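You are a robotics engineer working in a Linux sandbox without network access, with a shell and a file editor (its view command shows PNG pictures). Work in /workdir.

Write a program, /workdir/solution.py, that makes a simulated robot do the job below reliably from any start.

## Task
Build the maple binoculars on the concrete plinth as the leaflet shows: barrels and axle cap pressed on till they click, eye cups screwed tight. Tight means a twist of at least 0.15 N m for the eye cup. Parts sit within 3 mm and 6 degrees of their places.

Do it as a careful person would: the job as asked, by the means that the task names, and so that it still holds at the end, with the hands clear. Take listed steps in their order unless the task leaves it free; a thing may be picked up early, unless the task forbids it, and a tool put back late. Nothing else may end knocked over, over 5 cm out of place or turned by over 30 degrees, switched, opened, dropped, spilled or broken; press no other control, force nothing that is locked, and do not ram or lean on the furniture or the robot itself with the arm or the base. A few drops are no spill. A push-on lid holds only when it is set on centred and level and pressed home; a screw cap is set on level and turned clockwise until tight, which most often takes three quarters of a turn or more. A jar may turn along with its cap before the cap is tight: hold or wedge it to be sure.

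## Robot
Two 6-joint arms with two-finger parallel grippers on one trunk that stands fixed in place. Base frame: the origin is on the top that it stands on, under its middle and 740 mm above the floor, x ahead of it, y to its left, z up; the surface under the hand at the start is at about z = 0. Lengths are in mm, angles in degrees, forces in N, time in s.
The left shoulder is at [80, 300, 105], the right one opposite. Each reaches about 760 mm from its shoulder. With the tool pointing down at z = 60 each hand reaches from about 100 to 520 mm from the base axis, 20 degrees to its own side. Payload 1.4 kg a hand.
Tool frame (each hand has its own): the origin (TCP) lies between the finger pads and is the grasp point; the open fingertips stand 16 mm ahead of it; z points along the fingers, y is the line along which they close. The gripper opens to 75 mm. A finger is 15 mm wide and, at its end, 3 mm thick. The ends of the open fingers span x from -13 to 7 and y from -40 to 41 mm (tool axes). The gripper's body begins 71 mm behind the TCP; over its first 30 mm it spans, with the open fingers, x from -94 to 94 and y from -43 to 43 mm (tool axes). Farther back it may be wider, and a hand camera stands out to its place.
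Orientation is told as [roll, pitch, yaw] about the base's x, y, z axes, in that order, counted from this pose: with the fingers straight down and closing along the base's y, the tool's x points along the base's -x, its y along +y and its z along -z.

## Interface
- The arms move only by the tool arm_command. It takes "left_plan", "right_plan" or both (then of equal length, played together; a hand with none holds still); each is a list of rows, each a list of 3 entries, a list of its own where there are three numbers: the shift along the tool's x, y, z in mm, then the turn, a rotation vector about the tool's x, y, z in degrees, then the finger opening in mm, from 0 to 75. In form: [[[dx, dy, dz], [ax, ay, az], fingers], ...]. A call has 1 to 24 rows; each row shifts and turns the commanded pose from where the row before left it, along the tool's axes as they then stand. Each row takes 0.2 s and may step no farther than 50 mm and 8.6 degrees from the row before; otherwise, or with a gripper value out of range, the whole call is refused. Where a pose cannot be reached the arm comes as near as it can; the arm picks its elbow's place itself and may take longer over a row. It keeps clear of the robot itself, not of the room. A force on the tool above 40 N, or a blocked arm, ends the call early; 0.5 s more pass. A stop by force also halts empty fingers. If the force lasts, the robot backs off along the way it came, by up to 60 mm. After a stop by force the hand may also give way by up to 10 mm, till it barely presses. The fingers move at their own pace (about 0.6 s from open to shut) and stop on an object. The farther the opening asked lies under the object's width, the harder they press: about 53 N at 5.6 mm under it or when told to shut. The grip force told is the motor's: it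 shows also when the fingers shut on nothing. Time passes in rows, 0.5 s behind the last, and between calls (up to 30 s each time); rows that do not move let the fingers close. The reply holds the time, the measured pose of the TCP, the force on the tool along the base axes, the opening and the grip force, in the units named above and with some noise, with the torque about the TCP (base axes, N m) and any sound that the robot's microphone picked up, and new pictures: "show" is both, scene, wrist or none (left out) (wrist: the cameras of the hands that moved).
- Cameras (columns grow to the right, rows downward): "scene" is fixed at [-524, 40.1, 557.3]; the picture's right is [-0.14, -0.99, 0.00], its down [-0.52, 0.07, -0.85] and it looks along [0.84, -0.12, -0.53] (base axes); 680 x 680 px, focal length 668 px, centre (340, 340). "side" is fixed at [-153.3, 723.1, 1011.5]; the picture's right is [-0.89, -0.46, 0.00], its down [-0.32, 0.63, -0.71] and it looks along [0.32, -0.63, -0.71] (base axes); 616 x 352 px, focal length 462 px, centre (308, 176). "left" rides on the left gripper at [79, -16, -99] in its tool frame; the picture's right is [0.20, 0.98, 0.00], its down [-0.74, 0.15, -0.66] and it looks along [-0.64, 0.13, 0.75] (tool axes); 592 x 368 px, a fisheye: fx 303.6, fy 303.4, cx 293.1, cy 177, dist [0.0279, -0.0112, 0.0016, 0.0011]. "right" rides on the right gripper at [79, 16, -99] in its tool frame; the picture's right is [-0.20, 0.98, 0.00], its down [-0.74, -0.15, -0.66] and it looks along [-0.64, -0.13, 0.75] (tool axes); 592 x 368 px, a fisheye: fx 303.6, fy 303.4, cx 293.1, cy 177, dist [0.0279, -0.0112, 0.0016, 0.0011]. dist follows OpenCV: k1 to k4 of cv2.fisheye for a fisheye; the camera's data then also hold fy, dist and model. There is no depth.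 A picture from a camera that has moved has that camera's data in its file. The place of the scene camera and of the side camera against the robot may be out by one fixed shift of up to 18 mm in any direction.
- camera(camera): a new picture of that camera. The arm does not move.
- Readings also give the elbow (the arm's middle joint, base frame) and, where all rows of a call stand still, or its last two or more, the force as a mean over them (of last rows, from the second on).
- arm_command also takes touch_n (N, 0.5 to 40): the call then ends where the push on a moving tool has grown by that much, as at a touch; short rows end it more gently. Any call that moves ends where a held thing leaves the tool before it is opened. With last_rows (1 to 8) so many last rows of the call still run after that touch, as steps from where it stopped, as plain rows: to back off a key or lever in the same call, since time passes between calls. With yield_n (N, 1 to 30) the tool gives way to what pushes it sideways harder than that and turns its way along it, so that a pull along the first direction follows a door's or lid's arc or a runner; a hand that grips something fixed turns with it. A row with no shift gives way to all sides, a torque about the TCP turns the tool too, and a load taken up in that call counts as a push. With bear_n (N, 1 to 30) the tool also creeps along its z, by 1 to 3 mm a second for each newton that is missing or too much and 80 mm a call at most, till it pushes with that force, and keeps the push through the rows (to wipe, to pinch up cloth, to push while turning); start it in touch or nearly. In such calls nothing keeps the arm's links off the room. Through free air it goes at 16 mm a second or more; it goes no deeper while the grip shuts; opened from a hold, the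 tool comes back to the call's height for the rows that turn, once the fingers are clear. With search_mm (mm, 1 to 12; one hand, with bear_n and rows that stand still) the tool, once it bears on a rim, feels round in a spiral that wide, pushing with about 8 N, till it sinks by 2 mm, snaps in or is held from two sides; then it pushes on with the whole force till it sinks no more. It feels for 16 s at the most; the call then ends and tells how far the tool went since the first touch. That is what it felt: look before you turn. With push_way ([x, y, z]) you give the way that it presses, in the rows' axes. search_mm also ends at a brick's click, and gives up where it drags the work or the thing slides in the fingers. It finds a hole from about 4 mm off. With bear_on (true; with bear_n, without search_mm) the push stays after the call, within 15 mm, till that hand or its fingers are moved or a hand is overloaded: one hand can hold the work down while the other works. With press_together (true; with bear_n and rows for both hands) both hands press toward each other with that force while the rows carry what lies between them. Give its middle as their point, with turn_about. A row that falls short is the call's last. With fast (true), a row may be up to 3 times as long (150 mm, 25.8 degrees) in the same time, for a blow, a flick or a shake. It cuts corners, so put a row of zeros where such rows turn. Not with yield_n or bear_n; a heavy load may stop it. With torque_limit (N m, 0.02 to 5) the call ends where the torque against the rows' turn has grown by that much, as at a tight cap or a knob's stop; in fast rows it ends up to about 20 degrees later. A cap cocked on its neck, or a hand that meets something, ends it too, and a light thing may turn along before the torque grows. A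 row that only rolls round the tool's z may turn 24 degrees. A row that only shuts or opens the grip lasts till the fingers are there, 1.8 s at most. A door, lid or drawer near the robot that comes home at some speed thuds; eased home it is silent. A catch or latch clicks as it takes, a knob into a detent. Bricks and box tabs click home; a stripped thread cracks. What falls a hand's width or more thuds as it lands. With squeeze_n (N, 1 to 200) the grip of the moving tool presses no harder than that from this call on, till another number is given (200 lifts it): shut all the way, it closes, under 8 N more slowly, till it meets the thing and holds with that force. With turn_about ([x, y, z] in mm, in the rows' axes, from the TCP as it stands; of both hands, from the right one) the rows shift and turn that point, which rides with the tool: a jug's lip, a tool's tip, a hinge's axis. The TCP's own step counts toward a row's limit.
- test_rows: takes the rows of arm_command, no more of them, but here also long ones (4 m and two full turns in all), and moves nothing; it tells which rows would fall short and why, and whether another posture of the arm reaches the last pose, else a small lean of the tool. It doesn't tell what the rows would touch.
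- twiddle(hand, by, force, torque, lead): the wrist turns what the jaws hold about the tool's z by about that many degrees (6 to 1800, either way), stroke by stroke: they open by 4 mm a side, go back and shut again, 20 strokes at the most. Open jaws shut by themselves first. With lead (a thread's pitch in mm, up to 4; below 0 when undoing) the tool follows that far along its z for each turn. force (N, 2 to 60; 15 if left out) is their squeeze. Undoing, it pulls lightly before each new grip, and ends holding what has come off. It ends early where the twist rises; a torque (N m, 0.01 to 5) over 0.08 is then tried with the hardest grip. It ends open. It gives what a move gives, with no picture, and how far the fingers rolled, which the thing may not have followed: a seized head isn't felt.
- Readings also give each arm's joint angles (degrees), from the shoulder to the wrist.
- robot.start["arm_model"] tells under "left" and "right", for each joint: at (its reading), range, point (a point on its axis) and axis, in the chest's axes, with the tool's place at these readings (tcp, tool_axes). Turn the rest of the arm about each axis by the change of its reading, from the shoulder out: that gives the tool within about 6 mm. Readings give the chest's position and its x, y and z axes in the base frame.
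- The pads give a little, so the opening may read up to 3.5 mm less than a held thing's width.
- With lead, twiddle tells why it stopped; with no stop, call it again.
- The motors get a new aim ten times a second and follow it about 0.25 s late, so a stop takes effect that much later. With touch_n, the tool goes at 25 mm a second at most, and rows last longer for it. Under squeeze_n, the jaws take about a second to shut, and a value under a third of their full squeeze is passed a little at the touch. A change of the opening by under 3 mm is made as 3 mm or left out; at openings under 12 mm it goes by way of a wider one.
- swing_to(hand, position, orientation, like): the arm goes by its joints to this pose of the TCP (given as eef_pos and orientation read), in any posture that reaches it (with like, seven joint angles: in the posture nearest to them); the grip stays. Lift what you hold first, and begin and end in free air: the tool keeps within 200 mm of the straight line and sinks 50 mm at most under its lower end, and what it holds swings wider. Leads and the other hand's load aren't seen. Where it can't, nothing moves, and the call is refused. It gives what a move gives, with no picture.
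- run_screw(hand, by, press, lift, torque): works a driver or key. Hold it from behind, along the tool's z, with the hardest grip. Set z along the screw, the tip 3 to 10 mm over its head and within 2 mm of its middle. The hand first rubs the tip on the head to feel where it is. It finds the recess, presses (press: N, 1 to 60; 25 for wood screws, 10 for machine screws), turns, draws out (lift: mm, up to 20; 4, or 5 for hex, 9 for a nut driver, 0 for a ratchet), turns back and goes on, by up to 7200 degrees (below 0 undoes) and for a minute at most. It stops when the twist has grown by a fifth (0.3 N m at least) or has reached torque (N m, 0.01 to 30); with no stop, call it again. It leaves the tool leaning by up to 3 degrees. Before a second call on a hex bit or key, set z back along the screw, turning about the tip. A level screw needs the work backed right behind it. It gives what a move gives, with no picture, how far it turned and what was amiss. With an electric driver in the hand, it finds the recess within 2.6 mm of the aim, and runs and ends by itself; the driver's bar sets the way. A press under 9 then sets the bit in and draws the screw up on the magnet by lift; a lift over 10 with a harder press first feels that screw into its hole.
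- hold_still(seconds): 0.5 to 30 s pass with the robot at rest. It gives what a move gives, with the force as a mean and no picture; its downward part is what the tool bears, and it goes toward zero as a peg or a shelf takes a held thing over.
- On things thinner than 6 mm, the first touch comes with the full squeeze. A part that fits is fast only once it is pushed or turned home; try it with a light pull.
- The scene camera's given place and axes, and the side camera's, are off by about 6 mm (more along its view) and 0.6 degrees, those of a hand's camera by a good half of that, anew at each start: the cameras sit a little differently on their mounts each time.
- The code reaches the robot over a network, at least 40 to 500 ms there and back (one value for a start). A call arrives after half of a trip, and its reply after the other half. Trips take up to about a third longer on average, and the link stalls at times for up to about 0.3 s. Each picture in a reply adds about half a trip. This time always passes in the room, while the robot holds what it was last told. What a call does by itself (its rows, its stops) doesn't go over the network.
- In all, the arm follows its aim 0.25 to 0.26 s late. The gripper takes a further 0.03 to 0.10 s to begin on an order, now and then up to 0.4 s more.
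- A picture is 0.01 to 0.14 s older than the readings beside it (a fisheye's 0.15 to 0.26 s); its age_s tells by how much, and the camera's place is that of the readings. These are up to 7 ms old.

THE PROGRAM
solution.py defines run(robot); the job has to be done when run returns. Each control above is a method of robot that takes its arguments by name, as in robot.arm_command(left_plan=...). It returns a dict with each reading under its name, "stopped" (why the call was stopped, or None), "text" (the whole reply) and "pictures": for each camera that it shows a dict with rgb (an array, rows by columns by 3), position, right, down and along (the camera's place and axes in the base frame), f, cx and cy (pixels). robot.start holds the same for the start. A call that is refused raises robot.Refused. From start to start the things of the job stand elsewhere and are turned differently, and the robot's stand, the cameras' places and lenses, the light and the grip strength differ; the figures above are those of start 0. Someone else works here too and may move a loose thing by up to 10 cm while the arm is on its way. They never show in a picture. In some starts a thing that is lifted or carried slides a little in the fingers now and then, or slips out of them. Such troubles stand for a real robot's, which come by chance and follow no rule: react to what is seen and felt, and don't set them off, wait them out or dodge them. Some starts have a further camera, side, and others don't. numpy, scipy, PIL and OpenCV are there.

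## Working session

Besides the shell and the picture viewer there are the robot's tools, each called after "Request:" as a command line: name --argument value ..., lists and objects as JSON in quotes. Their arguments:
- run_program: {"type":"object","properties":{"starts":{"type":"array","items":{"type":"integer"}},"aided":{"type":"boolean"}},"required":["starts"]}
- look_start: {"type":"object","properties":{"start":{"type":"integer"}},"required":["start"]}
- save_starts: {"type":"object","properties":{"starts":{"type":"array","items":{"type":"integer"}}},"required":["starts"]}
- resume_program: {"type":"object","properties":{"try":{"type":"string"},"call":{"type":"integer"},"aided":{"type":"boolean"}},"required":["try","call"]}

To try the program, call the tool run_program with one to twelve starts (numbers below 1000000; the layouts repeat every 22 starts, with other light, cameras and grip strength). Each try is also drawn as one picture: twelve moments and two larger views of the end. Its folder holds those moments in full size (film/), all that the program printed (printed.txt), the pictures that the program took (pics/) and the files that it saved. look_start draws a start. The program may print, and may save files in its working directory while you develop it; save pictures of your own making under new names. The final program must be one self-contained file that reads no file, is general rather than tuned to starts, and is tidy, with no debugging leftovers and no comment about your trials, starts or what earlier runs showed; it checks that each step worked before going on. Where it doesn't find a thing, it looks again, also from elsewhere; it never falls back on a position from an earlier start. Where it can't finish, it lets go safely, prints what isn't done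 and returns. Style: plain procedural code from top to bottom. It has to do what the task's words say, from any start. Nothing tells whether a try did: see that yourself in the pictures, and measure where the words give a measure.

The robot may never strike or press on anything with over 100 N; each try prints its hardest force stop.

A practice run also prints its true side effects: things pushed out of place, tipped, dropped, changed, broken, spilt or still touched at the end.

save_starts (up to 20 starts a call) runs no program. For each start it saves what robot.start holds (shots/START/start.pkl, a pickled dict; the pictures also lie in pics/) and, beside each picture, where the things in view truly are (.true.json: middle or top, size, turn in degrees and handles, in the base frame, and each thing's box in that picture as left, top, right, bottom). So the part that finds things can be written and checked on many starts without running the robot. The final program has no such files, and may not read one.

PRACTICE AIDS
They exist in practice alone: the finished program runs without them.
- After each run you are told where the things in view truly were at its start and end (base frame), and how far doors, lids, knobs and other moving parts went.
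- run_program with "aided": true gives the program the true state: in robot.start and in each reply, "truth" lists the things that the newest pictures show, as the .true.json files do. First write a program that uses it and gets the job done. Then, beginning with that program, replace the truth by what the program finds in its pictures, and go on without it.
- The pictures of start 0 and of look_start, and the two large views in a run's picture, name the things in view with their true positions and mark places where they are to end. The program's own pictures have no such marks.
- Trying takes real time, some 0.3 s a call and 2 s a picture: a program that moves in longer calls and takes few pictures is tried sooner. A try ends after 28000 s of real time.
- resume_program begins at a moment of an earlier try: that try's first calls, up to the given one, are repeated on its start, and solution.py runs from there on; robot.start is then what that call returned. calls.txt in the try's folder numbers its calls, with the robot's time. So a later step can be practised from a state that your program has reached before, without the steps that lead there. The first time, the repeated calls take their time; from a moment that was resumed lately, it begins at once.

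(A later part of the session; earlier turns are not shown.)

Request:
run_program --starts '[22,29,30,33,35,36,38,24,26,34,28,41]' --aided true

```text
start 22: the program ran to its end; ended at 2021 s after 1203 calls; force stops 0; side effects: none; picture: runs/038_start22/film.png
truly, at the start (base frame, mm): concrete plinth middle [227.0, -72.0, 16.0], turned 133.0 degrees; axle bridge middle [331.0, -27.0, 37.0], turned 118.0 degrees; eyepiece yoke middle [378.0, -261.0, 6.0], turned 28.0 degrees; lens hood middle [64.0, -147.0, 17.0], turned 147.0 degrees; objective lens middle [195.0, 225.0, 8.0], turned -170.0 degrees; prism housing middle [111.0, 93.0, 39.0], turned 2.0 degrees; lens hood middle [280.0, -325.0, 17.0], turned -99.0 degrees; objective lens middle [231.0, -438.0, 8.0], turned 91.0 degrees; prism housing middle [718.0, -339.0, 39.0], turned -155.0 degrees; long eyepiece middle [94.0, -82.0, 13.0], turned 119.0 degrees; short eyepiece middle [495.0, -250.0, 7.0], turned 10.0 degrees; dioptre ring middle [553.0, -333.0, 6.0], turned -95.0 degrees; focus ring middle [233.0, 161.0, 7.0], turned 14.0 degrees; maple barrel middle [181.0, -192.0, 24.0], turned 156.0 degrees; eye cup middle [-13.0, 186.0, 9.0], turned -147.0 degrees; maple barrel middle [703.0, -218.0, 24.0], turned 10.0 degrees
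truly, at the end (base frame, mm): concrete plinth middle [227.0, -72.0, 16.0], turned 133.0 degrees; axle bridge middle [226.0, -73.0, 137.0], turned 133.0 degrees; eyepiece yoke middle [226.0, -73.0, 147.0], turned 134.0 degrees; lens hood middle [191.0, -35.0, 39.0], turned 106.0 degrees; objective lens middle [191.0, -34.0, 56.0], turned 82.0 degrees; prism housing middle [195.0, -40.0, 149.0], turned 129.0 degrees; lens hood middle [262.0, -111.0, 39.0], turned -108.0 degrees; objective lens middle [262.0, -111.0, 56.0], turned 101.0 degrees; prism housing middle [257.0, -106.0, 149.0], turned -49.0 degrees; long eyepiece middle [248.0, -95.0, 166.0], turned 177.0 degrees; short eyepiece middle [204.0, -50.0, 172.0], turned 106.0 degrees; dioptre ring middle [204.0, -50.0, 159.0], turned 9.0 degrees; focus ring middle [226.0, -73.0, 159.0], turned -79.0 degrees; maple barrel middle [262.0, -111.0, 86.0], turned -49.0 degrees; eye cup middle [204.0, -50.0, 188.0], turned -65.0 degrees; maple barrel middle [191.0, -35.0, 86.0], turned -106.0 degrees
209 Trying again: the lens hood is not where it was.
686 Trying again: the focus ring has stuck above its seat.
1048 Trying again: the right arm finds no free way.
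1203 The binoculars are built.
calls 1203 looks 286 real 3679 cpu 73 []

start 29: the program ran to its end; ended at 1990 s after 1104 calls; force stops 0; side effects: none; picture: runs/038_start29/film.png
truly, at the start (base frame, mm): concrete plinth middle [386.0, 168.0, 16.0], turned -8.0 degrees; axle bridge middle [456.0, 317.0, 37.0], turned -75.0 degrees; eyepiece yoke middle [344.0, -215.0, 6.0], turned -41.0 degrees; lens hood middle [295.0, 302.0, 17.0], turned -5.0 degrees; objective lens middle [190.0, 169.0, 8.0], turned 170.0 degrees; prism housing middle [298.0, 396.0, 39.0], turned -138.0 degrees; lens hood middle [114.0, -23.0, 17.0], turned -105.0 degrees; objective lens middle [119.0, 88.0, 8.0], turned -139.0 degrees; prism housing middle [442.0, -42.0, 39.0], turned 51.0 degrees; long eyepiece middle [602.0, 504.0, 13.0], turned -57.0 degrees; short eyepiece middle [438.0, -258.0, 7.0], turned 5.0 degrees; dioptre ring middle [455.0, 73.0, 6.0], turned 4.0 degrees; focus ring middle [491.0, 492.0, 7.0], turned 109.0 degrees; maple barrel middle [386.0, 557.0, 24.0], turned -131.0 degrees; eye cup middle [408.0, 449.0, 9.0], turned 151.0 degrees; maple barrel middle [306.0, -79.0, 24.0], turned -162.0 degrees
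truly, at the end (base frame, mm): concrete plinth middle [386.0, 168.0, 16.0], turned -9.0 degrees; axle bridge middle [387.0, 168.0, 137.0], turned -8.0 degrees; eyepiece yoke middle [386.0, 168.0, 147.0], turned 173.0 degrees; lens hood middle [335.0, 176.0, 39.0], turned 3.0 degrees; objective lens middle [438.0, 160.0, 56.0], turned -119.0 degrees; prism housing middle [342.0, 175.0, 149.0], turned 168.0 degrees; lens hood middle [438.0, 161.0, 39.0], turned -75.0 degrees; objective lens middle [335.0, 176.0, 56.0], turned -129.0 degrees; prism housing middle [432.0, 161.0, 149.0], turned -12.0 degrees; long eyepiece middle [355.0, 172.0, 166.0], turned -81.0 degrees; short eyepiece middle [418.0, 164.0, 172.0], turned 157.0 degrees; dioptre ring middle [418.0, 164.0, 159.0], turned -43.0 degrees; focus ring middle [386.0, 168.0, 159.0], turned 62.0 degrees; maple barrel middle [438.0, 161.0, 86.0], turned 67.0 degrees; eye cup middle [355.0, 172.0, 188.0], turned -141.0 degrees; maple barrel middle [335.0, 176.0, 86.0], turned 71.0 degrees
372 Trying again: the bridge sticks on its way down.
434 Trying again: the bridge sticks on its way down.
1104 The binoculars are built.
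calls 1104 looks 264 real 3792 cpu 67 []

start 30: the program ran to its end; ended at 1726 s after 1044 calls; force stops 0; side effects: none; picture: runs/038_start30/film.png
truly, at the start (base frame, mm): concrete plinth middle [338.0, -200.0, 16.0], turned -107.0 degrees; axle bridge middle [478.0, -258.0, 37.0], turned -89.0 degrees; eyepiece yoke middle [508.0, -525.0, 6.0], turned 140.0 degrees; lens hood middle [453.0, 84.0, 17.0], turned -95.0 degrees; objective lens middle [264.0, -18.0, 8.0], turned 65.0 degrees; prism housing middle [579.0, 75.0, 39.0], turned 61.0 degrees; lens hood middle [320.0, -406.0, 17.0], turned 44.0 degrees; objective lens middle [113.0, -579.0, 8.0], turned 149.0 degrees; prism housing middle [408.0, -555.0, 39.0], turned 154.0 degrees; long eyepiece middle [379.0, 198.0, 13.0], turned 105.0 degrees; short eyepiece middle [314.0, -497.0, 7.0], turned -103.0 degrees; dioptre ring middle [201.0, -264.0, 6.0], turned 131.0 degrees; focus ring middle [456.0, 243.0, 7.0], turned -129.0 degrees; maple barrel middle [416.0, -36.0, 24.0], turned -88.0 degrees; eye cup middle [220.0, -125.0, 9.0], turned 61.0 degrees; maple barrel middle [193.0, -453.0, 24.0], turned 145.0 degrees
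truly, at the end (base frame, mm): concrete plinth middle [338.0, -200.0, 16.0], turned -107.0 degrees; axle bridge middle [339.0, -200.0, 137.0], turned -106.0 degrees; eyepiece yoke middle [339.0, -200.0, 148.0], turned -105.0 degrees; lens hood middle [354.0, -150.0, 39.0], turned -125.0 degrees; objective lens middle [324.0, -250.0, 56.0], turned 16.0 degrees; prism housing middle [325.0, -244.0, 149.0], turned -111.0 degrees; lens hood middle [324.0, -250.0, 39.0], turned 95.0 degrees; objective lens middle [354.0, -150.0, 56.0], turned -121.0 degrees; prism housing middle [352.0, -157.0, 149.0], turned 70.0 degrees; long eyepiece middle [347.0, -170.0, 166.0], turned 101.0 degrees; short eyepiece middle [331.0, -231.0, 172.0], turned -79.0 degrees; dioptre ring middle [331.0, -231.0, 159.0], turned -113.0 degrees; focus ring middle [339.0, -200.0, 160.0], turned -155.0 degrees; maple barrel middle [324.0, -250.0, 86.0], turned 173.0 degrees; eye cup middle [347.0, -170.0, 188.0], turned -73.0 degrees; maple barrel middle [354.0, -150.0, 86.0], turned -73.0 degrees
284 Trying again: the right arm was stopped on its way.
286 Trying again: the barrel has slipped out.
1044 The binoculars are built.
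calls 1044 looks 248 real 3486 cpu 64 ['#284 stopped in row 12 (right hand): the held thing left the tool; the']

start 33: the program ran to its end; ended at 1730 s after 1081 calls; force stops 0; side effects: none; picture: runs/038_start33/film.png
truly, at the start (base frame, mm): concrete plinth middle [363.0, -217.0, 16.0], turned -43.0 degrees; axle bridge middle [360.0, -16.0, 37.0], turned -63.0 degrees; eyepiece yoke middle [447.0, -142.0, 6.0], turned 104.0 degrees; lens hood middle [282.0, -407.0, 17.0], turned -143.0 degrees; objective lens middle [269.0, -76.0, 8.0], turned -94.0 degrees; prism housing middle [300.0, 262.0, 39.0], turned -99.0 degrees; lens hood middle [501.0, -314.0, 17.0], turned -54.0 degrees; objective lens middle [385.0, -395.0, 8.0], turned 39.0 degrees; prism housing middle [574.0, -200.0, 39.0], turned -80.0 degrees; long eyepiece middle [256.0, -330.0, 13.0], turned 41.0 degrees; short eyepiece middle [626.0, -313.0, 7.0], turned -152.0 degrees; dioptre ring middle [496.0, -439.0, 6.0], turned -112.0 degrees; focus ring middle [106.0, -20.0, 7.0], turned 106.0 degrees; maple barrel middle [86.0, 111.0, 24.0], turned 80.0 degrees; eye cup middle [144.0, -88.0, 9.0], turned -77.0 degrees; maple barrel middle [602.0, -413.0, 24.0], turned -43.0 degrees
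truly, at the end (base frame, mm): concrete plinth middle [363.0, -216.0, 16.0], turned -43.0 degrees; axle bridge middle [364.0, -216.0, 137.0], turned 139.0 degrees; eyepiece yoke middle [364.0, -216.0, 148.0], turned -40.0 degrees; lens hood middle [402.0, -251.0, 39.0], turned -148.0 degrees; objective lens middle [402.0, -251.0, 56.0], turned -159.0 degrees; prism housing middle [397.0, -246.0, 149.0], turned -46.0 degrees; lens hood middle [325.0, -181.0, 39.0], turned -36.0 degrees; objective lens middle [324.0, -181.0, 56.0], turned 78.0 degrees; prism housing middle [330.0, -185.0, 149.0], turned 135.0 degrees; long eyepiece middle [339.0, -194.0, 166.0], turned -47.0 degrees; short eyepiece middle [388.0, -236.0, 172.0], turned -158.0 degrees; dioptre ring middle [387.0, -236.0, 159.0], turned -119.0 degrees; focus ring middle [364.0, -215.0, 160.0], turned -81.0 degrees; maple barrel middle [402.0, -251.0, 86.0], turned -124.0 degrees; eye cup middle [388.0, -236.0, 188.0], turned -84.0 degrees; maple barrel middle [325.0, -181.0, 86.0], turned 26.0 degrees
1081 The binoculars are built.
calls 1081 looks 252 real 3305 cpu 63 []

start 35: the program ran to its end; ended at 1601 s after 992 calls; force stops 0; side effects: none; picture: runs/038_start35/film.png
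truly, at the start (base frame, mm): concrete plinth middle [319.0, -222.0, 16.0], turned 85.0 degrees; axle bridge middle [252.0, -25.0, 37.0], turned 55.0 degrees; eyepiece yoke middle [473.0, -159.0, 6.0], turned 121.0 degrees; lens hood middle [111.0, -41.0, 17.0], turned -137.0 degrees; objective lens middle [369.0, -24.0, 8.0], turned 58.0 degrees; prism housing middle [168.0, 86.0, 39.0], turned -157.0 degrees; lens hood middle [375.0, -382.0, 17.0], turned -112.0 degrees; objective lens middle [562.0, -295.0, 8.0], turned -54.0 degrees; prism housing middle [661.0, -258.0, 39.0], turned 160.0 degrees; long eyepiece middle [495.0, -91.0, 13.0], turned 160.0 degrees; short eyepiece middle [584.0, -180.0, 7.0], turned 13.0 degrees; dioptre ring middle [475.0, -405.0, 6.0], turned 139.0 degrees; focus ring middle [312.0, 96.0, 7.0], turned -22.0 degrees; maple barrel middle [226.0, 168.0, 24.0], turned 168.0 degrees; eye cup middle [79.0, 131.0, 9.0], turned 179.0 degrees; maple barrel middle [458.0, -337.0, 38.0], turned -48.0 degrees
truly, at the end (base frame, mm): concrete plinth middle [319.0, -222.0, 16.0], turned 85.0 degrees; axle bridge middle [319.0, -223.0, 137.0], turned 86.0 degrees; eyepiece yoke middle [319.0, -223.0, 148.0], turned -92.0 degrees; lens hood middle [322.0, -171.0, 39.0], turned 129.0 degrees; objective lens middle [323.0, -170.0, 56.0], turned -23.0 degrees; prism housing middle [315.0, -268.0, 149.0], turned -97.0 degrees; lens hood middle [314.0, -275.0, 39.0], turned -104.0 degrees; objective lens middle [315.0, -275.0, 56.0], turned -32.0 degrees; prism housing middle [322.0, -177.0, 149.0], turned 81.0 degrees; long eyepiece middle [317.0, -255.0, 166.0], turned -132.0 degrees; short eyepiece middle [321.0, -191.0, 172.0], turned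 40.0 degrees; dioptre ring middle [321.0, -191.0, 159.0], turned -153.0 degrees; focus ring middle [318.0, -223.0, 160.0], turned -14.0 degrees; maple barrel middle [314.0, -275.0, 86.0], turned -100.0 degrees; eye cup middle [317.0, -254.0, 188.0], turned -113.0 degrees; maple barrel middle [323.0, -171.0, 86.0], turned -44.0 degrees
185 Trying again: the lens is not where it was.
992 The binoculars are built.
calls 992 looks 241 real 3196 cpu 61 []

start 36: the program ran to its end; ended at 1604 s after 1000 calls; force stops 0; side effects: none; picture: runs/038_start36/film.png
truly, at the start (base frame, mm): concrete plinth middle [375.0, -205.0, 16.0], turned -40.0 degrees; axle bridge middle [286.0, -43.0, 37.0], turned 34.0 degrees; eyepiece yoke middle [479.0, -287.0, 6.0], turned 43.0 degrees; lens hood middle [195.0, -345.0, 17.0], turned -146.0 degrees; objective lens middle [395.0, 177.0, 8.0], turned 159.0 degrees; prism housing middle [483.0, -118.0, 39.0], turned -22.0 degrees; lens hood middle [361.0, -388.0, 17.0], turned -141.0 degrees; objective lens middle [219.0, -247.0, 8.0], turned 78.0 degrees; prism housing middle [605.0, -565.0, 39.0], turned 60.0 degrees; long eyepiece middle [182.0, -5.0, 13.0], turned -6.0 degrees; short eyepiece middle [672.0, -374.0, 7.0], turned -108.0 degrees; dioptre ring middle [473.0, -444.0, 6.0], turned -81.0 degrees; focus ring middle [120.0, 96.0, 7.0], turned -12.0 degrees; maple barrel middle [125.0, -61.0, 24.0], turned 107.0 degrees; eye cup middle [228.0, 98.0, 9.0], turned -178.0 degrees; maple barrel middle [559.0, -323.0, 38.0], turned -21.0 degrees
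truly, at the end (base frame, mm): concrete plinth middle [375.0, -205.0, 16.0], turned -40.0 degrees; axle bridge middle [375.0, -205.0, 137.0], turned -40.0 degrees; eyepiece yoke middle [375.0, -205.0, 147.0], turned -39.0 degrees; lens hood middle [414.0, -239.0, 39.0], turned 151.0 degrees; objective lens middle [415.0, -239.0, 56.0], turned 137.0 degrees; prism housing middle [409.0, -235.0, 149.0], turned -44.0 degrees; lens hood middle [335.0, -171.0, 39.0], turned -104.0 degrees; objective lens middle [335.0, -172.0, 56.0], turned -24.0 degrees; prism housing middle [340.0, -176.0, 149.0], turned 137.0 degrees; long eyepiece middle [350.0, -185.0, 166.0], turned -146.0 degrees; short eyepiece middle [400.0, -225.0, 172.0], turned -112.0 degrees; dioptre ring middle [400.0, -225.0, 159.0], turned -81.0 degrees; focus ring middle [375.0, -205.0, 159.0], turned -141.0 degrees; maple barrel middle [335.0, -171.0, 86.0], turned -6.0 degrees; eye cup middle [350.0, -185.0, 188.0], turned -32.0 degrees; maple barrel middle [414.0, -239.0, 86.0], turned -1.0 degrees
123 Trying again: the lens hood is not where it was.
1000 The binoculars are built.
calls 1000 looks 241 real 3100 cpu 58 []

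start 38: the program ran to its end; ended at 1809 s after 1104 calls; force stops 0; side effects: none; picture: runs/038_start38/film.png
truly, at the start (base frame, mm): concrete plinth middle [218.0, -153.0, 16.0], turned -23.0 degrees; axle bridge middle [436.0, -30.0, 37.0], turned 73.0 degrees; eyepiece yoke middle [401.0, -355.0, 6.0], turned -173.0 degrees; lens hood middle [261.0, -286.0, 17.0], turned 151.0 degrees; objective lens middle [316.0, -26.0, 8.0], turned -34.0 degrees; prism housing middle [381.0, 248.0, 39.0], turned -178.0 degrees; lens hood middle [418.0, -452.0, 17.0], turned -123.0 degrees; objective lens middle [218.0, -373.0, 8.0], turned 121.0 degrees; prism housing middle [97.0, -520.0, 39.0], turned -82.0 degrees; long eyepiece middle [383.0, 178.0, 13.0], turned 77.0 degrees; short eyepiece middle [226.0, -458.0, 7.0], turned -47.0 degrees; dioptre ring middle [424.0, -549.0, 6.0], turned 153.0 degrees; focus ring middle [185.0, 173.0, 7.0], turned 69.0 degrees; maple barrel middle [135.0, -12.0, 24.0], turned -57.0 degrees; eye cup middle [481.0, 148.0, 9.0], turned -178.0 degrees; maple barrel middle [395.0, -192.0, 24.0], turned 64.0 degrees
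truly, at the end (base frame, mm): concrete plinth middle [218.0, -153.0, 16.0], turned -23.0 degrees; axle bridge middle [218.0, -152.0, 137.0], turned -22.0 degrees; eyepiece yoke middle [218.0, -152.0, 148.0], turned 159.0 degrees; lens hood middle [266.0, -173.0, 39.0], turned -110.0 degrees; objective lens middle [170.0, -132.0, 56.0], turned -39.0 degrees; prism housing middle [176.0, -135.0, 149.0], turned 155.0 degrees; lens hood middle [170.0, -133.0, 39.0], turned -69.0 degrees; objective lens middle [265.0, -173.0, 56.0], turned 120.0 degrees; prism housing middle [260.0, -170.0, 149.0], turned -27.0 degrees; long eyepiece middle [188.0, -140.0, 166.0], turned 120.0 degrees; short eyepiece middle [247.0, -164.0, 172.0], turned 65.0 degrees; dioptre ring middle [247.0, -164.0, 159.0], turned -170.0 degrees; focus ring middle [218.0, -152.0, 160.0], turned 9.0 degrees; maple barrel middle [170.0, -133.0, 86.0], turned -63.0 degrees; eye cup middle [247.0, -164.0, 188.0], turned -70.0 degrees; maple barrel middle [266.0, -173.0, 86.0], turned -86.0 degrees
368 Trying again: the bridge sticks on its way down.
1104 The binoculars are built.
calls 1104 looks 258 real 3503 cpu 62 []

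start 24: the program ran to its end; ended at 1931 s after 1114 calls; force stops 0; side effects: none; picture: runs/038_start24/film.png
truly, at the start (base frame, mm): concrete plinth middle [259.0, -258.0, 16.0], turned 140.0 degrees; axle bridge middle [440.0, -168.0, 37.0], turned 137.0 degrees; eyepiece yoke middle [413.0, -326.0, 6.0], turned -99.0 degrees; lens hood middle [123.0, -128.0, 17.0], turned -124.0 degrees; objective lens middle [163.0, -11.0, 8.0], turned 131.0 degrees; prism housing middle [314.0, 43.0, 39.0], turned 45.0 degrees; lens hood middle [605.0, -496.0, 17.0], turned 62.0 degrees; objective lens middle [699.0, -513.0, 8.0], turned -18.0 degrees; prism housing middle [611.0, -335.0, 39.0], turned 131.0 degrees; long eyepiece middle [347.0, -13.0, 13.0], turned 164.0 degrees; short eyepiece middle [757.0, -323.0, 7.0], turned 80.0 degrees; dioptre ring middle [546.0, -307.0, 6.0], turned -1.0 degrees; focus ring middle [205.0, 78.0, 7.0], turned 15.0 degrees; maple barrel middle [295.0, -123.0, 24.0], turned 132.0 degrees; eye cup middle [279.0, 200.0, 9.0], turned -178.0 degrees; maple barrel middle [232.0, -409.0, 24.0], turned -20.0 degrees
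truly, at the end (base frame, mm): concrete plinth middle [259.0, -258.0, 16.0], turned 139.0 degrees; axle bridge middle [261.0, -259.0, 138.0], turned 138.0 degrees; eyepiece yoke middle [261.0, -259.0, 148.0], turned 138.0 degrees; lens hood middle [298.0, -293.0, 39.0], turned -141.0 degrees; objective lens middle [298.0, -293.0, 56.0], turned -28.0 degrees; prism housing middle [294.0, -289.0, 149.0], turned -46.0 degrees; lens hood middle [220.0, -224.0, 39.0], turned 41.0 degrees; objective lens middle [220.0, -224.0, 56.0], turned -41.0 degrees; prism housing middle [227.0, -228.0, 150.0], turned 139.0 degrees; long eyepiece middle [285.0, -280.0, 167.0], turned 97.0 degrees; short eyepiece middle [238.0, -237.0, 173.0], turned 77.0 degrees; dioptre ring middle [238.0, -237.0, 160.0], turned 5.0 degrees; focus ring middle [261.0, -259.0, 160.0], turned -25.0 degrees; maple barrel middle [298.0, -293.0, 86.0], turned -109.0 degrees; eye cup middle [436.0, -179.0, 13.0], turned -155.0 degrees; maple barrel middle [221.0, -224.0, 86.0], turned -52.0 degrees
152 Trying again: the short eyepiece is not where it was.
227 Trying again: the lens is not where it was.
344 Trying again: the right arm was stopped on its way.
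346 Trying again: the barrel has slipped out.
1056 Trying again: the grip on the eye cup has failed.
1066 Trying again: the grip on the eye cup has failed.
1082 Trying again: the grip on the eye cup has failed.
1093 Trying again: the grip on the eye cup has failed.
1105 Trying again: the grip on the eye cup has failed.
1114 Trying again: the grip on the eye cup has failed.
1114 dev budget
calls 1114 looks 289 real 3332 cpu 73 ['#344 stopped in row 5 (right hand): the held thing left the tool; the ']

start 26: the program ran to its end; ended at 1892 s after 1034 calls; force stops 0; side effects: none; picture: runs/038_start26/film.png
truly, at the start (base frame, mm): concrete plinth middle [376.0, -221.0, 16.0], turned -45.0 degrees; axle bridge middle [398.0, -21.0, 37.0], turned -60.0 degrees; eyepiece yoke middle [759.0, -472.0, 6.0], turned 163.0 degrees; lens hood middle [534.0, -232.0, 17.0], turned -112.0 degrees; objective lens middle [151.0, -212.0, 8.0], turned -78.0 degrees; prism housing middle [208.0, 0.0, 39.0], turned 61.0 degrees; lens hood middle [588.0, -340.0, 17.0], turned 40.0 degrees; objective lens middle [760.0, -277.0, 8.0], turned -135.0 degrees; prism housing middle [262.0, -299.0, 39.0], turned -179.0 degrees; long eyepiece middle [315.0, -54.0, 13.0], turned -163.0 degrees; dioptre ring middle [450.0, -348.0, 6.0], turned 169.0 degrees; focus ring middle [254.0, -87.0, 7.0], turned 3.0 degrees; maple barrel middle [126.0, 96.0, 24.0], turned 139.0 degrees; eye cup middle [110.0, -7.0, 9.0], turned -71.0 degrees; maple barrel middle [313.0, -371.0, 24.0], turned 53.0 degrees; eye cup middle [490.0, -296.0, 9.0], turned 120.0 degrees
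truly, at the end (base frame, mm): concrete plinth middle [376.0, -221.0, 16.0], turned -46.0 degrees; axle bridge middle [376.0, -221.0, 137.0], turned 134.0 degrees; eyepiece yoke middle [376.0, -221.0, 148.0], turned 135.0 degrees; lens hood middle [412.0, -258.0, 39.0], turned -59.0 degrees; objective lens middle [340.0, -183.0, 56.0], turned -149.0 degrees; prism housing middle [407.0, -254.0, 149.0], turned -50.0 degrees; lens hood middle [340.0, -184.0, 39.0], turned 92.0 degrees; objective lens middle [411.0, -258.0, 56.0], turned -164.0 degrees; prism housing middle [344.0, -188.0, 149.0], turned 131.0 degrees; long eyepiece middle [353.0, -198.0, 166.0], turned 174.0 degrees; short eyepiece middle [399.0, -244.0, 172.0], turned -124.0 degrees; dioptre ring middle [399.0, -243.0, 159.0], turned 102.0 degrees; focus ring middle [376.0, -221.0, 160.0], turned -22.0 degrees; maple barrel middle [412.0, -258.0, 86.0], turned -42.0 degrees; eye cup middle [353.0, -198.0, 188.0], turned -24.0 degrees; maple barrel middle [340.0, -184.0, 86.0], turned -139.0 degrees
135 Trying again: the lens hood is not where it was.
380 Trying again: the bridge sticks on its way down.
1034 The binoculars are built.
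calls 1034 looks 250 real 3468 cpu 65 []

start 34: the program ran to its end; ended at 1884 s after 1057 calls; force stops 0; side effects: none; picture: runs/038_start34/film.png
truly, at the start (base frame, mm): concrete plinth middle [365.0, -215.0, 16.0], turned -45.0 degrees; axle bridge middle [277.0, 183.0, 37.0], turned -3.0 degrees; eyepiece yoke middle [507.0, -106.0, 6.0], turned -54.0 degrees; lens hood middle [336.0, -358.0, 17.0], turned -69.0 degrees; objective lens middle [86.0, -48.0, 8.0], turned -149.0 degrees; prism housing middle [231.0, 27.0, 39.0], turned -98.0 degrees; lens hood middle [717.0, -470.0, 17.0], turned 3.0 degrees; objective lens middle [585.0, -214.0, 8.0], turned -21.0 degrees; prism housing middle [531.0, -372.0, 39.0], turned 134.0 degrees; long eyepiece middle [170.0, 130.0, 13.0], turned 63.0 degrees; short eyepiece middle [405.0, -438.0, 7.0], turned -157.0 degrees; dioptre ring middle [286.0, -264.0, 6.0], turned 49.0 degrees; focus ring middle [427.0, -107.0, 7.0], turned -24.0 degrees; maple barrel middle [279.0, -71.0, 24.0], turned -87.0 degrees; eye cup middle [158.0, -176.0, 9.0], turned -15.0 degrees; maple barrel middle [377.0, -3.0, 24.0], turned 77.0 degrees
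truly, at the end (base frame, mm): concrete plinth middle [365.0, -215.0, 16.0], turned -45.0 degrees; axle bridge middle [366.0, -215.0, 138.0], turned -45.0 degrees; eyepiece yoke middle [366.0, -215.0, 148.0], turned -43.0 degrees; lens hood middle [328.0, -179.0, 39.0], turned -59.0 degrees; objective lens middle [402.0, -252.0, 56.0], turned 66.0 degrees; prism housing middle [334.0, -183.0, 150.0], turned 132.0 degrees; lens hood middle [402.0, -252.0, 39.0], turned 58.0 degrees; objective lens middle [328.0, -179.0, 56.0], turned -32.0 degrees; prism housing middle [398.0, -248.0, 149.0], turned -49.0 degrees; long eyepiece middle [343.0, -193.0, 167.0], turned -22.0 degrees; short eyepiece middle [390.0, -237.0, 172.0], turned -139.0 degrees; dioptre ring middle [390.0, -238.0, 159.0], turned -59.0 degrees; focus ring middle [367.0, -215.0, 160.0], turned -46.0 degrees; maple barrel middle [402.0, -252.0, 86.0], turned -50.0 degrees; eye cup middle [344.0, -193.0, 189.0], turned 35.0 degrees; maple barrel middle [329.0, -178.0, 86.0], turned -140.0 degrees
338 Trying again: the barrel is not where it was.
354 Trying again: the right arm was stopped on its way.
356 Trying again: the barrel has slipped out.
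1057 The binoculars are built.
calls 1057 looks 266 real 3405 cpu 71 ['#354 stopped in row 9 (right hand): the held thing left the tool; the ']

start 28: the program ran to its end; ended at 1728 s after 956 calls; force stops 0; side effects: none; picture: runs/038_start28/film.png
truly, at the start (base frame, mm): concrete plinth middle [372.0, -174.0, 16.0], turned -44.0 degrees; axle bridge middle [471.0, -102.0, 37.0], turned 117.0 degrees; eyepiece yoke middle [589.0, -241.0, 6.0], turned 37.0 degrees; lens hood middle [245.0, -81.0, 17.0], turned -60.0 degrees; objective lens middle [276.0, 92.0, 8.0], turned -25.0 degrees; prism housing middle [84.0, 91.0, 39.0], turned -100.0 degrees; lens hood middle [243.0, -328.0, 17.0], turned -111.0 degrees; objective lens middle [652.0, -428.0, 8.0], turned 111.0 degrees; prism housing middle [742.0, -455.0, 39.0], turned -62.0 degrees; long eyepiece middle [318.0, 45.0, 13.0], turned 167.0 degrees; short eyepiece middle [503.0, -474.0, 7.0], turned -33.0 degrees; dioptre ring middle [277.0, -399.0, 6.0], turned 88.0 degrees; focus ring middle [274.0, -10.0, 7.0], turned 25.0 degrees; maple barrel middle [127.0, -23.0, 24.0], turned -160.0 degrees; eye cup middle [86.0, -110.0, 9.0], turned 103.0 degrees; maple barrel middle [165.0, -257.0, 24.0], turned 149.0 degrees
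truly, at the end (base frame, mm): concrete plinth middle [372.0, -174.0, 16.0], turned -44.0 degrees; axle bridge middle [372.0, -173.0, 137.0], turned 137.0 degrees; eyepiece yoke middle [372.0, -173.0, 148.0], turned -42.0 degrees; lens hood middle [334.0, -138.0, 39.0], turned -43.0 degrees; objective lens middle [334.0, -137.0, 56.0], turned -87.0 degrees; prism housing middle [339.0, -142.0, 149.0], turned 134.0 degrees; lens hood middle [409.0, -209.0, 39.0], turned -154.0 degrees; objective lens middle [409.0, -209.0, 56.0], turned 166.0 degrees; prism housing middle [404.0, -205.0, 150.0], turned -48.0 degrees; long eyepiece middle [348.0, -151.0, 166.0], turned 124.0 degrees; short eyepiece middle [395.0, -194.0, 172.0], turned 0.0 degrees; dioptre ring middle [395.0, -194.0, 159.0], turned 22.0 degrees; focus ring middle [371.0, -173.0, 160.0], turned -19.0 degrees; maple barrel middle [409.0, -209.0, 86.0], turned -15.0 degrees; eye cup middle [395.0, -194.0, 188.0], turned 107.0 degrees; maple barrel middle [334.0, -137.0, 86.0], turned 119.0 degrees
63 Trying again: the barrel is not where it was.
956 The binoculars are built.
calls 956 looks 238 real 3311 cpu 60 []

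start 41: the program ran to its end; ended at 2002 s after 1052 calls; force stops 0; side effects: none; picture: runs/038_start41/film.png
truly, at the start (base frame, mm): concrete plinth middle [413.0, -288.0, 16.0], turned -45.0 degrees; axle bridge middle [256.0, 47.0, 37.0], turned -173.0 degrees; eyepiece yoke middle [578.0, -297.0, 6.0], turned -64.0 degrees; lens hood middle [322.0, -66.0, 17.0], turned -126.0 degrees; objective lens middle [66.0, 70.0, 8.0], turned -16.0 degrees; prism housing middle [239.0, 209.0, 39.0], turned 37.0 degrees; lens hood middle [304.0, -380.0, 17.0], turned 179.0 degrees; objective lens middle [584.0, -590.0, 8.0], turned 82.0 degrees; prism housing middle [689.0, -413.0, 39.0], turned -132.0 degrees; long eyepiece middle [189.0, 119.0, 13.0], turned -7.0 degrees; short eyepiece middle [576.0, -207.0, 7.0], turned -58.0 degrees; dioptre ring middle [710.0, -308.0, 6.0], turned -58.0 degrees; focus ring middle [192.0, -105.0, 7.0], turned 172.0 degrees; maple barrel middle [195.0, -227.0, 24.0], turned -119.0 degrees; eye cup middle [312.0, -170.0, 9.0], turned -44.0 degrees; maple barrel middle [455.0, -155.0, 24.0], turned -109.0 degrees
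truly, at the end (base frame, mm): concrete plinth middle [413.0, -288.0, 16.0], turned -46.0 degrees; axle bridge middle [414.0, -288.0, 137.0], turned 135.0 degrees; eyepiece yoke middle [414.0, -288.0, 148.0], turned -44.0 degrees; lens hood middle [377.0, -251.0, 39.0], turned -173.0 degrees; objective lens middle [450.0, -325.0, 56.0], turned -148.0 degrees; prism housing middle [446.0, -320.0, 149.0], turned -49.0 degrees; lens hood middle [450.0, -325.0, 39.0], turned -111.0 degrees; objective lens middle [377.0, -251.0, 56.0], turned 74.0 degrees; prism housing middle [381.0, -255.0, 149.0], turned 132.0 degrees; long eyepiece middle [391.0, -265.0, 166.0], turned -128.0 degrees; short eyepiece middle [437.0, -310.0, 172.0], turned -79.0 degrees; dioptre ring middle [437.0, -310.0, 159.0], turned -93.0 degrees; focus ring middle [413.0, -288.0, 160.0], turned 10.0 degrees; maple barrel middle [377.0, -251.0, 86.0], turned -58.0 degrees; eye cup middle [437.0, -310.0, 188.0], turned 103.0 degrees; maple barrel middle [450.0, -324.0, 86.0], turned 100.0 degrees
358 Trying again: the bridge sticks on its way down.
1052 The binoculars are built.
calls 1052 looks 251 real 3678 cpu 65 []
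```

```bash
cd /workdir; grep -v "stops so far" runs/038_start24/log.txt | awk '/=== 15 eye cup/{f=1} f' | cut -c1-215 | head -120
```

```text
[743] carry_out === 15 eye cup cpu 55 real 1943
[743]  pick right eye cup14 at [ 617. -222.] slant 0 w 31 cost 5.9 tilt 35 q [ 9. 45. 70. 31.  5.  8.] -> [ 301. -277.  180.] slant 0 q [  8. -27. 111.  62.   5.   8.]
[746]   look r 18  
[749]   look r 18  cup14:96
[753]   settle 3 steps [-1.94 -0.92 -2.73 -0.02  0.48  0.08] -> [ 0.17  0.04 -1.01  0.22  0.01  0.18] 1.2
[755]   look r 18  cup14:92
[756]  pick -> width 28.1 in hand off plan [ 1.67 -1.72  0.57  0.54  0.19 -0.48]
[756]  put_on eye cup
[760]   look r 18 HELD 88% step [ 0.25  0.02 -0.42  0.5   0.16 -0.35] hou1:91 yok2:92 eye5:91 cup14:89 cap16:87
[762]   look r 18 HELD 92% step [ 0.24  0.01 -0.38  0.47  0.14 -0.33] hou1:85 yok2:88 eye5:94 cup14:92 cap16:85
[764]    settle 0 steps [-0.36  0.5  -0.51  0.03 -0.03  0.11] -> [-0.36  0.5  -0.51  0.03 -0.03  0.11] 0.5
[764]   level_out -> al/ac [ 0.43 -0.44] over-top 5.0 over-seat 14.0 tilt [0.02 0.04] yaw 0.0 F [0.4, 0.8, 0.7] w 28.1
[764]   engage eye cup
[765]     look r 18 HELD 89% step [ 0.28  0.02 -0.44  0.5   0.26 -0.35] hou1:84 yok2:79 rin4:70 eye5:97 cup14:90 cap16:92
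[767]     settle 2 steps [-2.27 -0.54 -0.57  0.01 -1.17 -0.  ] -> [-0.44 -0.54  0.11  0.52 -1.55 -0.88] 2.2
[768]     look r 18 HELD 89% step [ 0.24 -0.   -0.37  0.46  0.18 -0.31] hou1:83 yok2:85 rin4:94 eye5:93 cup14:90 cap16:92
[770]     settle 2 steps [-0.6   0.28  0.04  0.66 -1.51 -0.68] -> [-0.63 -0.09  0.02  0.44 -1.5  -0.37] 2.1
[771]     look r 18 HELD 89% step [ 0.22 -0.01 -0.36  0.48  0.18 -0.33] hou1:86 yok2:82 rin4:94 eye5:99 cup14:90 cap16:92
[773]     settle 2 steps [-0.53  0.04  0.03  0.42 -1.57 -0.42] -> [-0.02 -0.16  0.22  0.67 -1.67 -0.88] 0.7
[774]     look r 18 HELD 89% step [ 0.28 -0.   -0.39  0.49  0.22 -0.34] hou1:86 yok2:82 rin4:77 eye5:94 cup14:90 cap16:95
[775]     settle 1 steps [-0.1   0.35  0.05  0.66 -1.56 -0.75] -> [-0.1  -0.03  0.06  0.44 -1.56 -0.43] 0.5
[776]     look r 18 HELD 92% step [ 0.31 -0.01 -0.46  0.57  0.2  -0.4 ] hou1:90 yok2:76 rin4:94 eye5:99 cup14:92 cap16:95
[776]    line_up -> PECK want [0.04 0.07] got [0.13 0.16] yaw 0.00 0.00
[777]    dip -> al/ac [ 2.17 -0.22] over-top -3.3 over-seat 5.6 tilt [2.44 0.96] yaw 0.0 F [-0.5, 1.6, -1.1] w 27.8 
[777]   engage -> al/ac [ 2.17 -0.22] over-top -3.3 over-seat 5.6 tilt [2.44 0.96] yaw 0.0 F [-0.5, 1.6, -1.1] w 27.8
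[781]    look r 18  hou1:88 yok2:94 eye5:86 cup14:86 cap16:93
[781]   find_on_guides -> 0.86 [-0.27 -0.09  3.53  0.  ]
[781]  screw_tight 
[781]   best_stroke -> right tilt 30 yaws [400 330] cost 16.5
[783]   look r 18  hou1:90 yok2:93 rin4:68 eye5:95 hou10:87 cup14:91 rin15:94 cap16:93 eye17:90
[785]   look r 18  hou1:84 yok2:77 rin4:77 eye5:91 hou10:93 cup14:92 rin15:95 cap16:97 eye17:97
[787]   look r 18  hou1:83 yok2:70 rin4:63 eye5:92 hou10:89 cup14:95 rin15:100 cap16:99 eye17:97
[787]   settle 0 steps [ 0.29 -0.45 -0.2  -0.19  0.19 -0.05] -> [ 0.29 -0.45 -0.2  -0.19  0.19 -0.05] 0.8
[789]   turn_through -> False Tz [0.18] w 28.3 grip 56.9 z 3.81
[793]   look r 18  hou1:87 yok2:66 rin4:62 eye5:100 hou10:93 cup14:91 rin15:97 cap16:100 eye17:100
[793]   settle 0 steps [ 0.09 -0.23 -0.42 -0.03  0.12  0.21] -> [ 0.09 -0.23 -0.42 -0.03  0.12  0.21] 0.5
[795]   turn_through -> False Tz [0.14] w 29.2 grip 57.2 z 3.69
[799]   look r 18  hou1:89 yok2:85 rin4:61 eye5:97 hou10:89 cup14:92 rin15:97 cap16:99 eye17:96
[800]   settle 1 steps [ 0.63 -0.51  0.12 -0.06 -0.12 -0.09] -> [ 0.21 -0.14  0.11  0.24  0.14 -0.81] 0.5
[802]   turn_through -> False Tz [0.11] w 27.6 grip 57.1 z 3.57
[806]   look r 18  hou1:82 yok2:82 rin4:63 eye5:100 hou10:93 cup14:90 rin15:97 cap16:99 eye17:97
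[807]   settle 1 steps [ 0.96  0.07 -0.98  0.13 -0.18  0.27] -> [-0.26  0.13  0.4   0.12 -0.46  0.27] 0.6
[809]   turn_through -> False Tz [0.11] w 29.4 grip 57.2 z 3.45
[813]   look r 18  hou1:87 yok2:85 rin4:57 eye5:97 hou10:89 cup14:90 rin15:97 cap16:97 eye17:99
[813]   settle 0 steps [-0.04  0.   -0.83 -0.09 -0.05  0.23] -> [-0.04  0.   -0.83 -0.09 -0.05  0.23] 0.7
[815]   turn_through -> False Tz [0.15] w 27.4 grip 56.6 z 3.29
[819]   look r 18  hou1:87 yok2:86 eye5:97 hou10:89 cup14:88 rin15:97 cap16:99 eye17:97
[819]   settle 0 steps [ 0.38  0.49 -0.83  0.03 -0.21  0.09] -> [ 0.38  0.49 -0.83  0.03 -0.21  0.09] 0.9
[821]   turn_through -> False Tz [0.16] w 29.4 grip 57.6 z 3.06
[825]   look r 18  hou1:90 yok2:89 rin4:55 eye5:100 hou10:86 cup14:88 rin15:97 cap16:97 eye17:97
[825]   settle 0 steps [ 0.24  0.38 -0.39  0.08 -0.25  0.11] -> [ 0.24  0.38 -0.39  0.08 -0.25  0.11] 0.6
[827]   turn_through -> False Tz [0.14] w 27.6 grip 57.1 z 2.86
[831]   look r 18  hou1:88 yok2:81 eye5:100 hou10:90 cup14:87 rin15:95 cap16:96 eye17:96
[832]   settle 1 steps [ 1.03 -0.15 -0.38 -0.01 -0.01  0.21] -> [-0.49  0.04  0.59  0.08 -0.05  0.01] 0.8
[834]   turn_through -> False Tz [0.14] w 29.2 grip 57.2 z 2.65
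[838]   look r 18  hou1:88 yok2:85 rin4:61 eye5:97 hou10:89 cup14:78 rin15:97 cap16:100 eye17:98
[838]   settle 0 steps [ 0.26 -0.56 -0.32 -0.02 -0.17 -0.08] -> [ 0.26 -0.56 -0.32 -0.02 -0.17 -0.08] 0.9
[840]   turn_through -> False Tz [0.15] w 28.3 grip 56.6 z 2.42
[844]   look r 18  hou1:82 yok2:87 eye5:95 hou10:86 cup14:81 rin15:97 cap16:100 eye17:97
[845]   settle 1 steps [ 1.39 -0.43 -0.44  0.1  -0.16  0.21] -> [-0.01 -0.2   0.1   0.22 -0.05 -0.07] 0.3
[847]   turn_through -> False Tz [0.14] w 29.0 grip 56.6 z 2.18
[851]   look r 18  hou1:83 yok2:84 rin4:56 eye5:100 hou10:89 cup14:82 rin15:97 cap16:100 eye17:97
[853]   settle 2 steps [ 0.86 -0.29 -0.92  0.02 -0.25 -0.07] -> [ 0.11  0.03  0.19  0.2  -0.38 -0.49] 0.4
[855]   turn_through -> False Tz [0.19] w 28.8 grip 56.7 z 1.92
[859]   look r 18  hou1:83 yok2:89 rin4:54 eye5:98 hou10:97 cup14:78 rin15:97 cap16:97 eye17:99
[859]   settle 0 steps [ 0.32  0.39 -0.35  0.06 -0.16  0.48] -> [ 0.32  0.39 -0.35  0.06 -0.16  0.48] 0.6
[861]   turn_through -> False Tz [0.14] w 28.5 grip 57.1 z 1.74
[865]   look r 18  hou1:85 yok2:87 rin4:55 eye5:98 hou10:90 cup14:92 rin15:97 cap16:99 eye17:100
[866]   settle 1 steps [ 0.31 -0.69 -0.52 -0.02 -0.05  0.24] -> [ 0.33 -0.15 -0.42  0.12 -0.08  0.39] 0.6
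[868]   turn_through -> False Tz [0.12] w 29.2 grip 56.5 z 1.53
[872]   look r 18  hou1:87 yok2:84 rin4:56 eye5:94 hou10:93 cup14:90 rin15:95 cap16:97 eye17:95
[874]   settle 2 steps [ 0.58  0.63 -0.94  0.12 -0.04  0.13] -> [ 0.08 -0.37 -0.2   0.32 -0.04 -0.72] 0.6
[876]   turn_through -> False Tz [0.14] w 27.8 grip 56.9 z 1.35
[880]   look r 18  hou1:87 yok2:86 rin4:54 eye5:100 hou10:90 cup14:93 rin15:95 cap16:96 eye17:100
[882]   settle 2 steps [-0.28  0.59 -0.77 -0.11  0.04  0.22] -> [-0.34  0.27 -0.74 -0.01  0.11 -0.08] 0.9
[884]   turn_through -> False Tz [0.1] w 29.4 grip 56.9 z 1.10
[888]   look r 18  hou1:86 yok2:89 rin4:60 eye5:100 hou10:97 cup14:91 rin15:97 cap16:98 eye17:99
[888]   settle 0 steps [ 0.38  0.54 -0.75 -0.03 -0.01  0.3 ] -> [ 0.38  0.54 -0.75 -0.03 -0.01  0.3 ] 0.9
[890]   turn_through -> False Tz [0.16] w 27.4 grip 57.2 z 0.83
[894]   look r 18  hou1:82 yok2:91 rin4:50 eye5:95 hou10:93 cup14:90 rin15:100 cap16:93 eye17:100
[895]   settle 1 steps [ 1.14 -0.49 -0.91  0.06 -0.19  0.25] -> [-0.39 -0.12 -0.41  0.27  0.01 -0.22] 0.6
[897]   turn_through -> False Tz [0.19] w 29.4 grip 56.9 z 0.50
[901]   look r 18  hou1:88 yok2:87 eye5:100 hou10:93 cup14:92 rin15:97 cap16:99 eye17:95
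[901]   settle 0 steps [ 0.47 -0.22 -0.72 -0.16  0.07  0.16] -> [ 0.47 -0.22 -0.72 -0.16  0.07  0.16] 0.9
[903]   turn_through -> False Tz [0.15] w 27.6 grip 56.9 z 0.26
[907]   look r 18  hou1:80 yok2:85 rin4:55 eye5:100 hou10:93 cup14:87 rin15:93 cap16:100 eye17:99
[907]   settle 0 steps [ 0.72  0.02 -0.12  0.09 -0.06  0.09] -> [ 0.72  0.02 -0.12  0.09 -0.06  0.09] 0.9
   !! #909 stopped in row 8 (right hand): the torque grew by the amount asked; the commanded pose is now the measured one stopped in row 8 (right hand): the torque grew by the amount asked; the commanded pose is now
[912]   turn_through -> True Tz [-0.09, 0.48, 0.53] w 29.2 grip 56.5 z 0.05
[916]   look r 18  hou1:81 yok2:84 rin4:69 eye5:91 cup14:90 cap16:89
[916] carry_out -> PLACED eye cup [ 0.72  0.23 -0.13  0.  ] slant 0.7
[916] carry_out === 16 eye cup cpu 62 real 2949
[916]  pick right eye cup6 at [284. 202.] slant 0 w 31 cost 6.9 tilt 44 q [ 60.  43.  76.  27. -31. -35.] -> [ 253. -235.  181.] slant 0 q [ 15. -44. 121.  60.  -6.  -6.]
[918]   look r 18  
[921]   look r 18  cup6:87
[928]   settle 6 steps [-0.51 -1.07 -6.71 -0.7   0.44  0.23] -> [ 0.4  -0.01  0.37 -1.03  0.17  0.78] 1.0
[930]   look r 18  cup6:84
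[931]  pick -> width 28.8 in hand off plan [ 0.87 -1.11 -2.34 -0.58  1.44 -0.19]
[931]  put_on eye cup
[934]   look r 18 HELD 91% step [-0.23 -0.01  0.37 -0.27 -0.12  0.26] hou1:83 yok2:77 eye5:97 cup6:91 hou10:63 cup14:97 cap16:98 eye17:90
[937]   look r 18 HELD 91% step [-0.28  0.    0.39 -0.28 -0.23  0.28] hou1:87 yok2:79 rin4:55 eye5:97 cup6:92 hou10:82 cup14:86 cap16:83 eye17:99
[940]    settle 2 steps [-0.35  0.   -1.75  0.52  0.34 -0.16] -> [-0.3  -0.99 -1.07 -0.   -0.1   0.44] 0.9
[940]   level_out -> al/ac [0.56 0.87] over-top 5.6 over-seat 14.5 tilt [ 0.1  -0.03] yaw 0.0 F [-0.4, -0.1, -0.9] w 28.8
[940]   engage eye cup
[941]     look r 18 HELD 91% step [-0.17  0.03  0.26 -0.46  0.12  0.46] hou1:87 yok2:75 eye5:97 cup6:91 bri9:80 hou10:96 cup14:83 rin15:85 cap16:86 eye17:91
[943]     settle 2 steps [-2.54 -1.23 -1.39  0.41 -1.34  0.57] -> [ 1.46 -1.42  0.55  0.99 -1.96 -0.3 ] 7.0
[944]     look r 18 HELD 90% step [-0.14  0.02  0.27 -0.41  0.21  0.41] hou1:83 yok2:78 rin4:65 eye5:97 cup6:91 bri9:69 hou10:92 cup14:90 rin15:82 cap16:90 eye17:92
[946]     settle 2 steps [ 1.24 -0.72  0.59  0.98 -2.03 -0.14] -> [ 0.46  0.24 -0.06  2.05 -1.35 -1.48] 1.7
[947]     look r 18 HELD 88% step [-0.08  0.03  0.18 -0.29  0.24  0.29] hou1:83 yok2:65 eye5:92 cup6:89 bri9:74 hou10:95 cup14:91 rin15:73 cap16:95 eye17:94
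[950]     settle 3 steps [ 0.68  0.73  0.38  2.11 -1.43 -1.37] -> [ 0.59 -0.01  0.17  1.6  -1.54 -0.85] 2.2
[951]     look r 18 HELD 90% step [-0.2   0.02  0.33 -0.36  0.42  0.36] hou1:83 yok2:75 eye5:100 cup6:90 bri9:80 hou10:77 cup14:90 rin15:79 cap16:93 eye17:92
[953]     settle 2 steps [ 0.37 -0.27  0.1   1.59 -1.58 -0.89] -> [ 0.56  0.1  -0.57  1.73 -1.29 -1.1 ] 1.2
[954]     look r 18 HELD 90% step [-0.17  0.03  0.25 -0.34  0.15  0.34] hou1:84 yok2:73 eye5:97 cup6:90 bri9:81 hou10:81 cup14:93 rin15:71 cap16:81 eye17:95
[956]     settle 2 steps [ 0.76 -0.09 -0.26  1.75 -1.41 -1.12] -> [ 0.57 -0.49  0.    2.63 -1.13 -2.56] 2.5
[957]     look r 18 HELD 89% step [-0.26  0.01  0.42 -0.33 -0.01  0.33] hou1:83 yok2:71 eye5:97 cup6:90 bri9:80 hou10:84 cup14:96 rin15:84 cap16:83 eye17:94
[959]     settle 2 steps [ 0.53 -0.32 -0.36  2.67 -1.03 -2.54] -> [ 0.14  0.09 -0.06  3.05 -0.99 -2.91] 1.0
[960]     look r 18 HELD 87% step [-0.21  0.01  0.32 -0.39  0.08  0.39] hou1:83 yok2:75 eye5:100 cup6:87 bri9:73 hou10:87 cup14:94 rin15:82 cap16:87 eye17:92
[960]    line_up -> PECK want [0.07 0.01] got [-0.03 -0.1 ] yaw 0.00 0.00
[961]    dip -> al/ac [1.65 0.32] over-top -1.1 over-seat 7.9 tilt [2.48 2.53] yaw 0.0 F [-1.2, 1.4, -0.9] w 28.8 
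[962]    dip -> al/ac [3.19 0.52] over-top -1.2 over-seat 7.8 tilt [2.66 2.53] yaw 0.0 F [-2.2, -0.7, -0.9] w 28.8 
```

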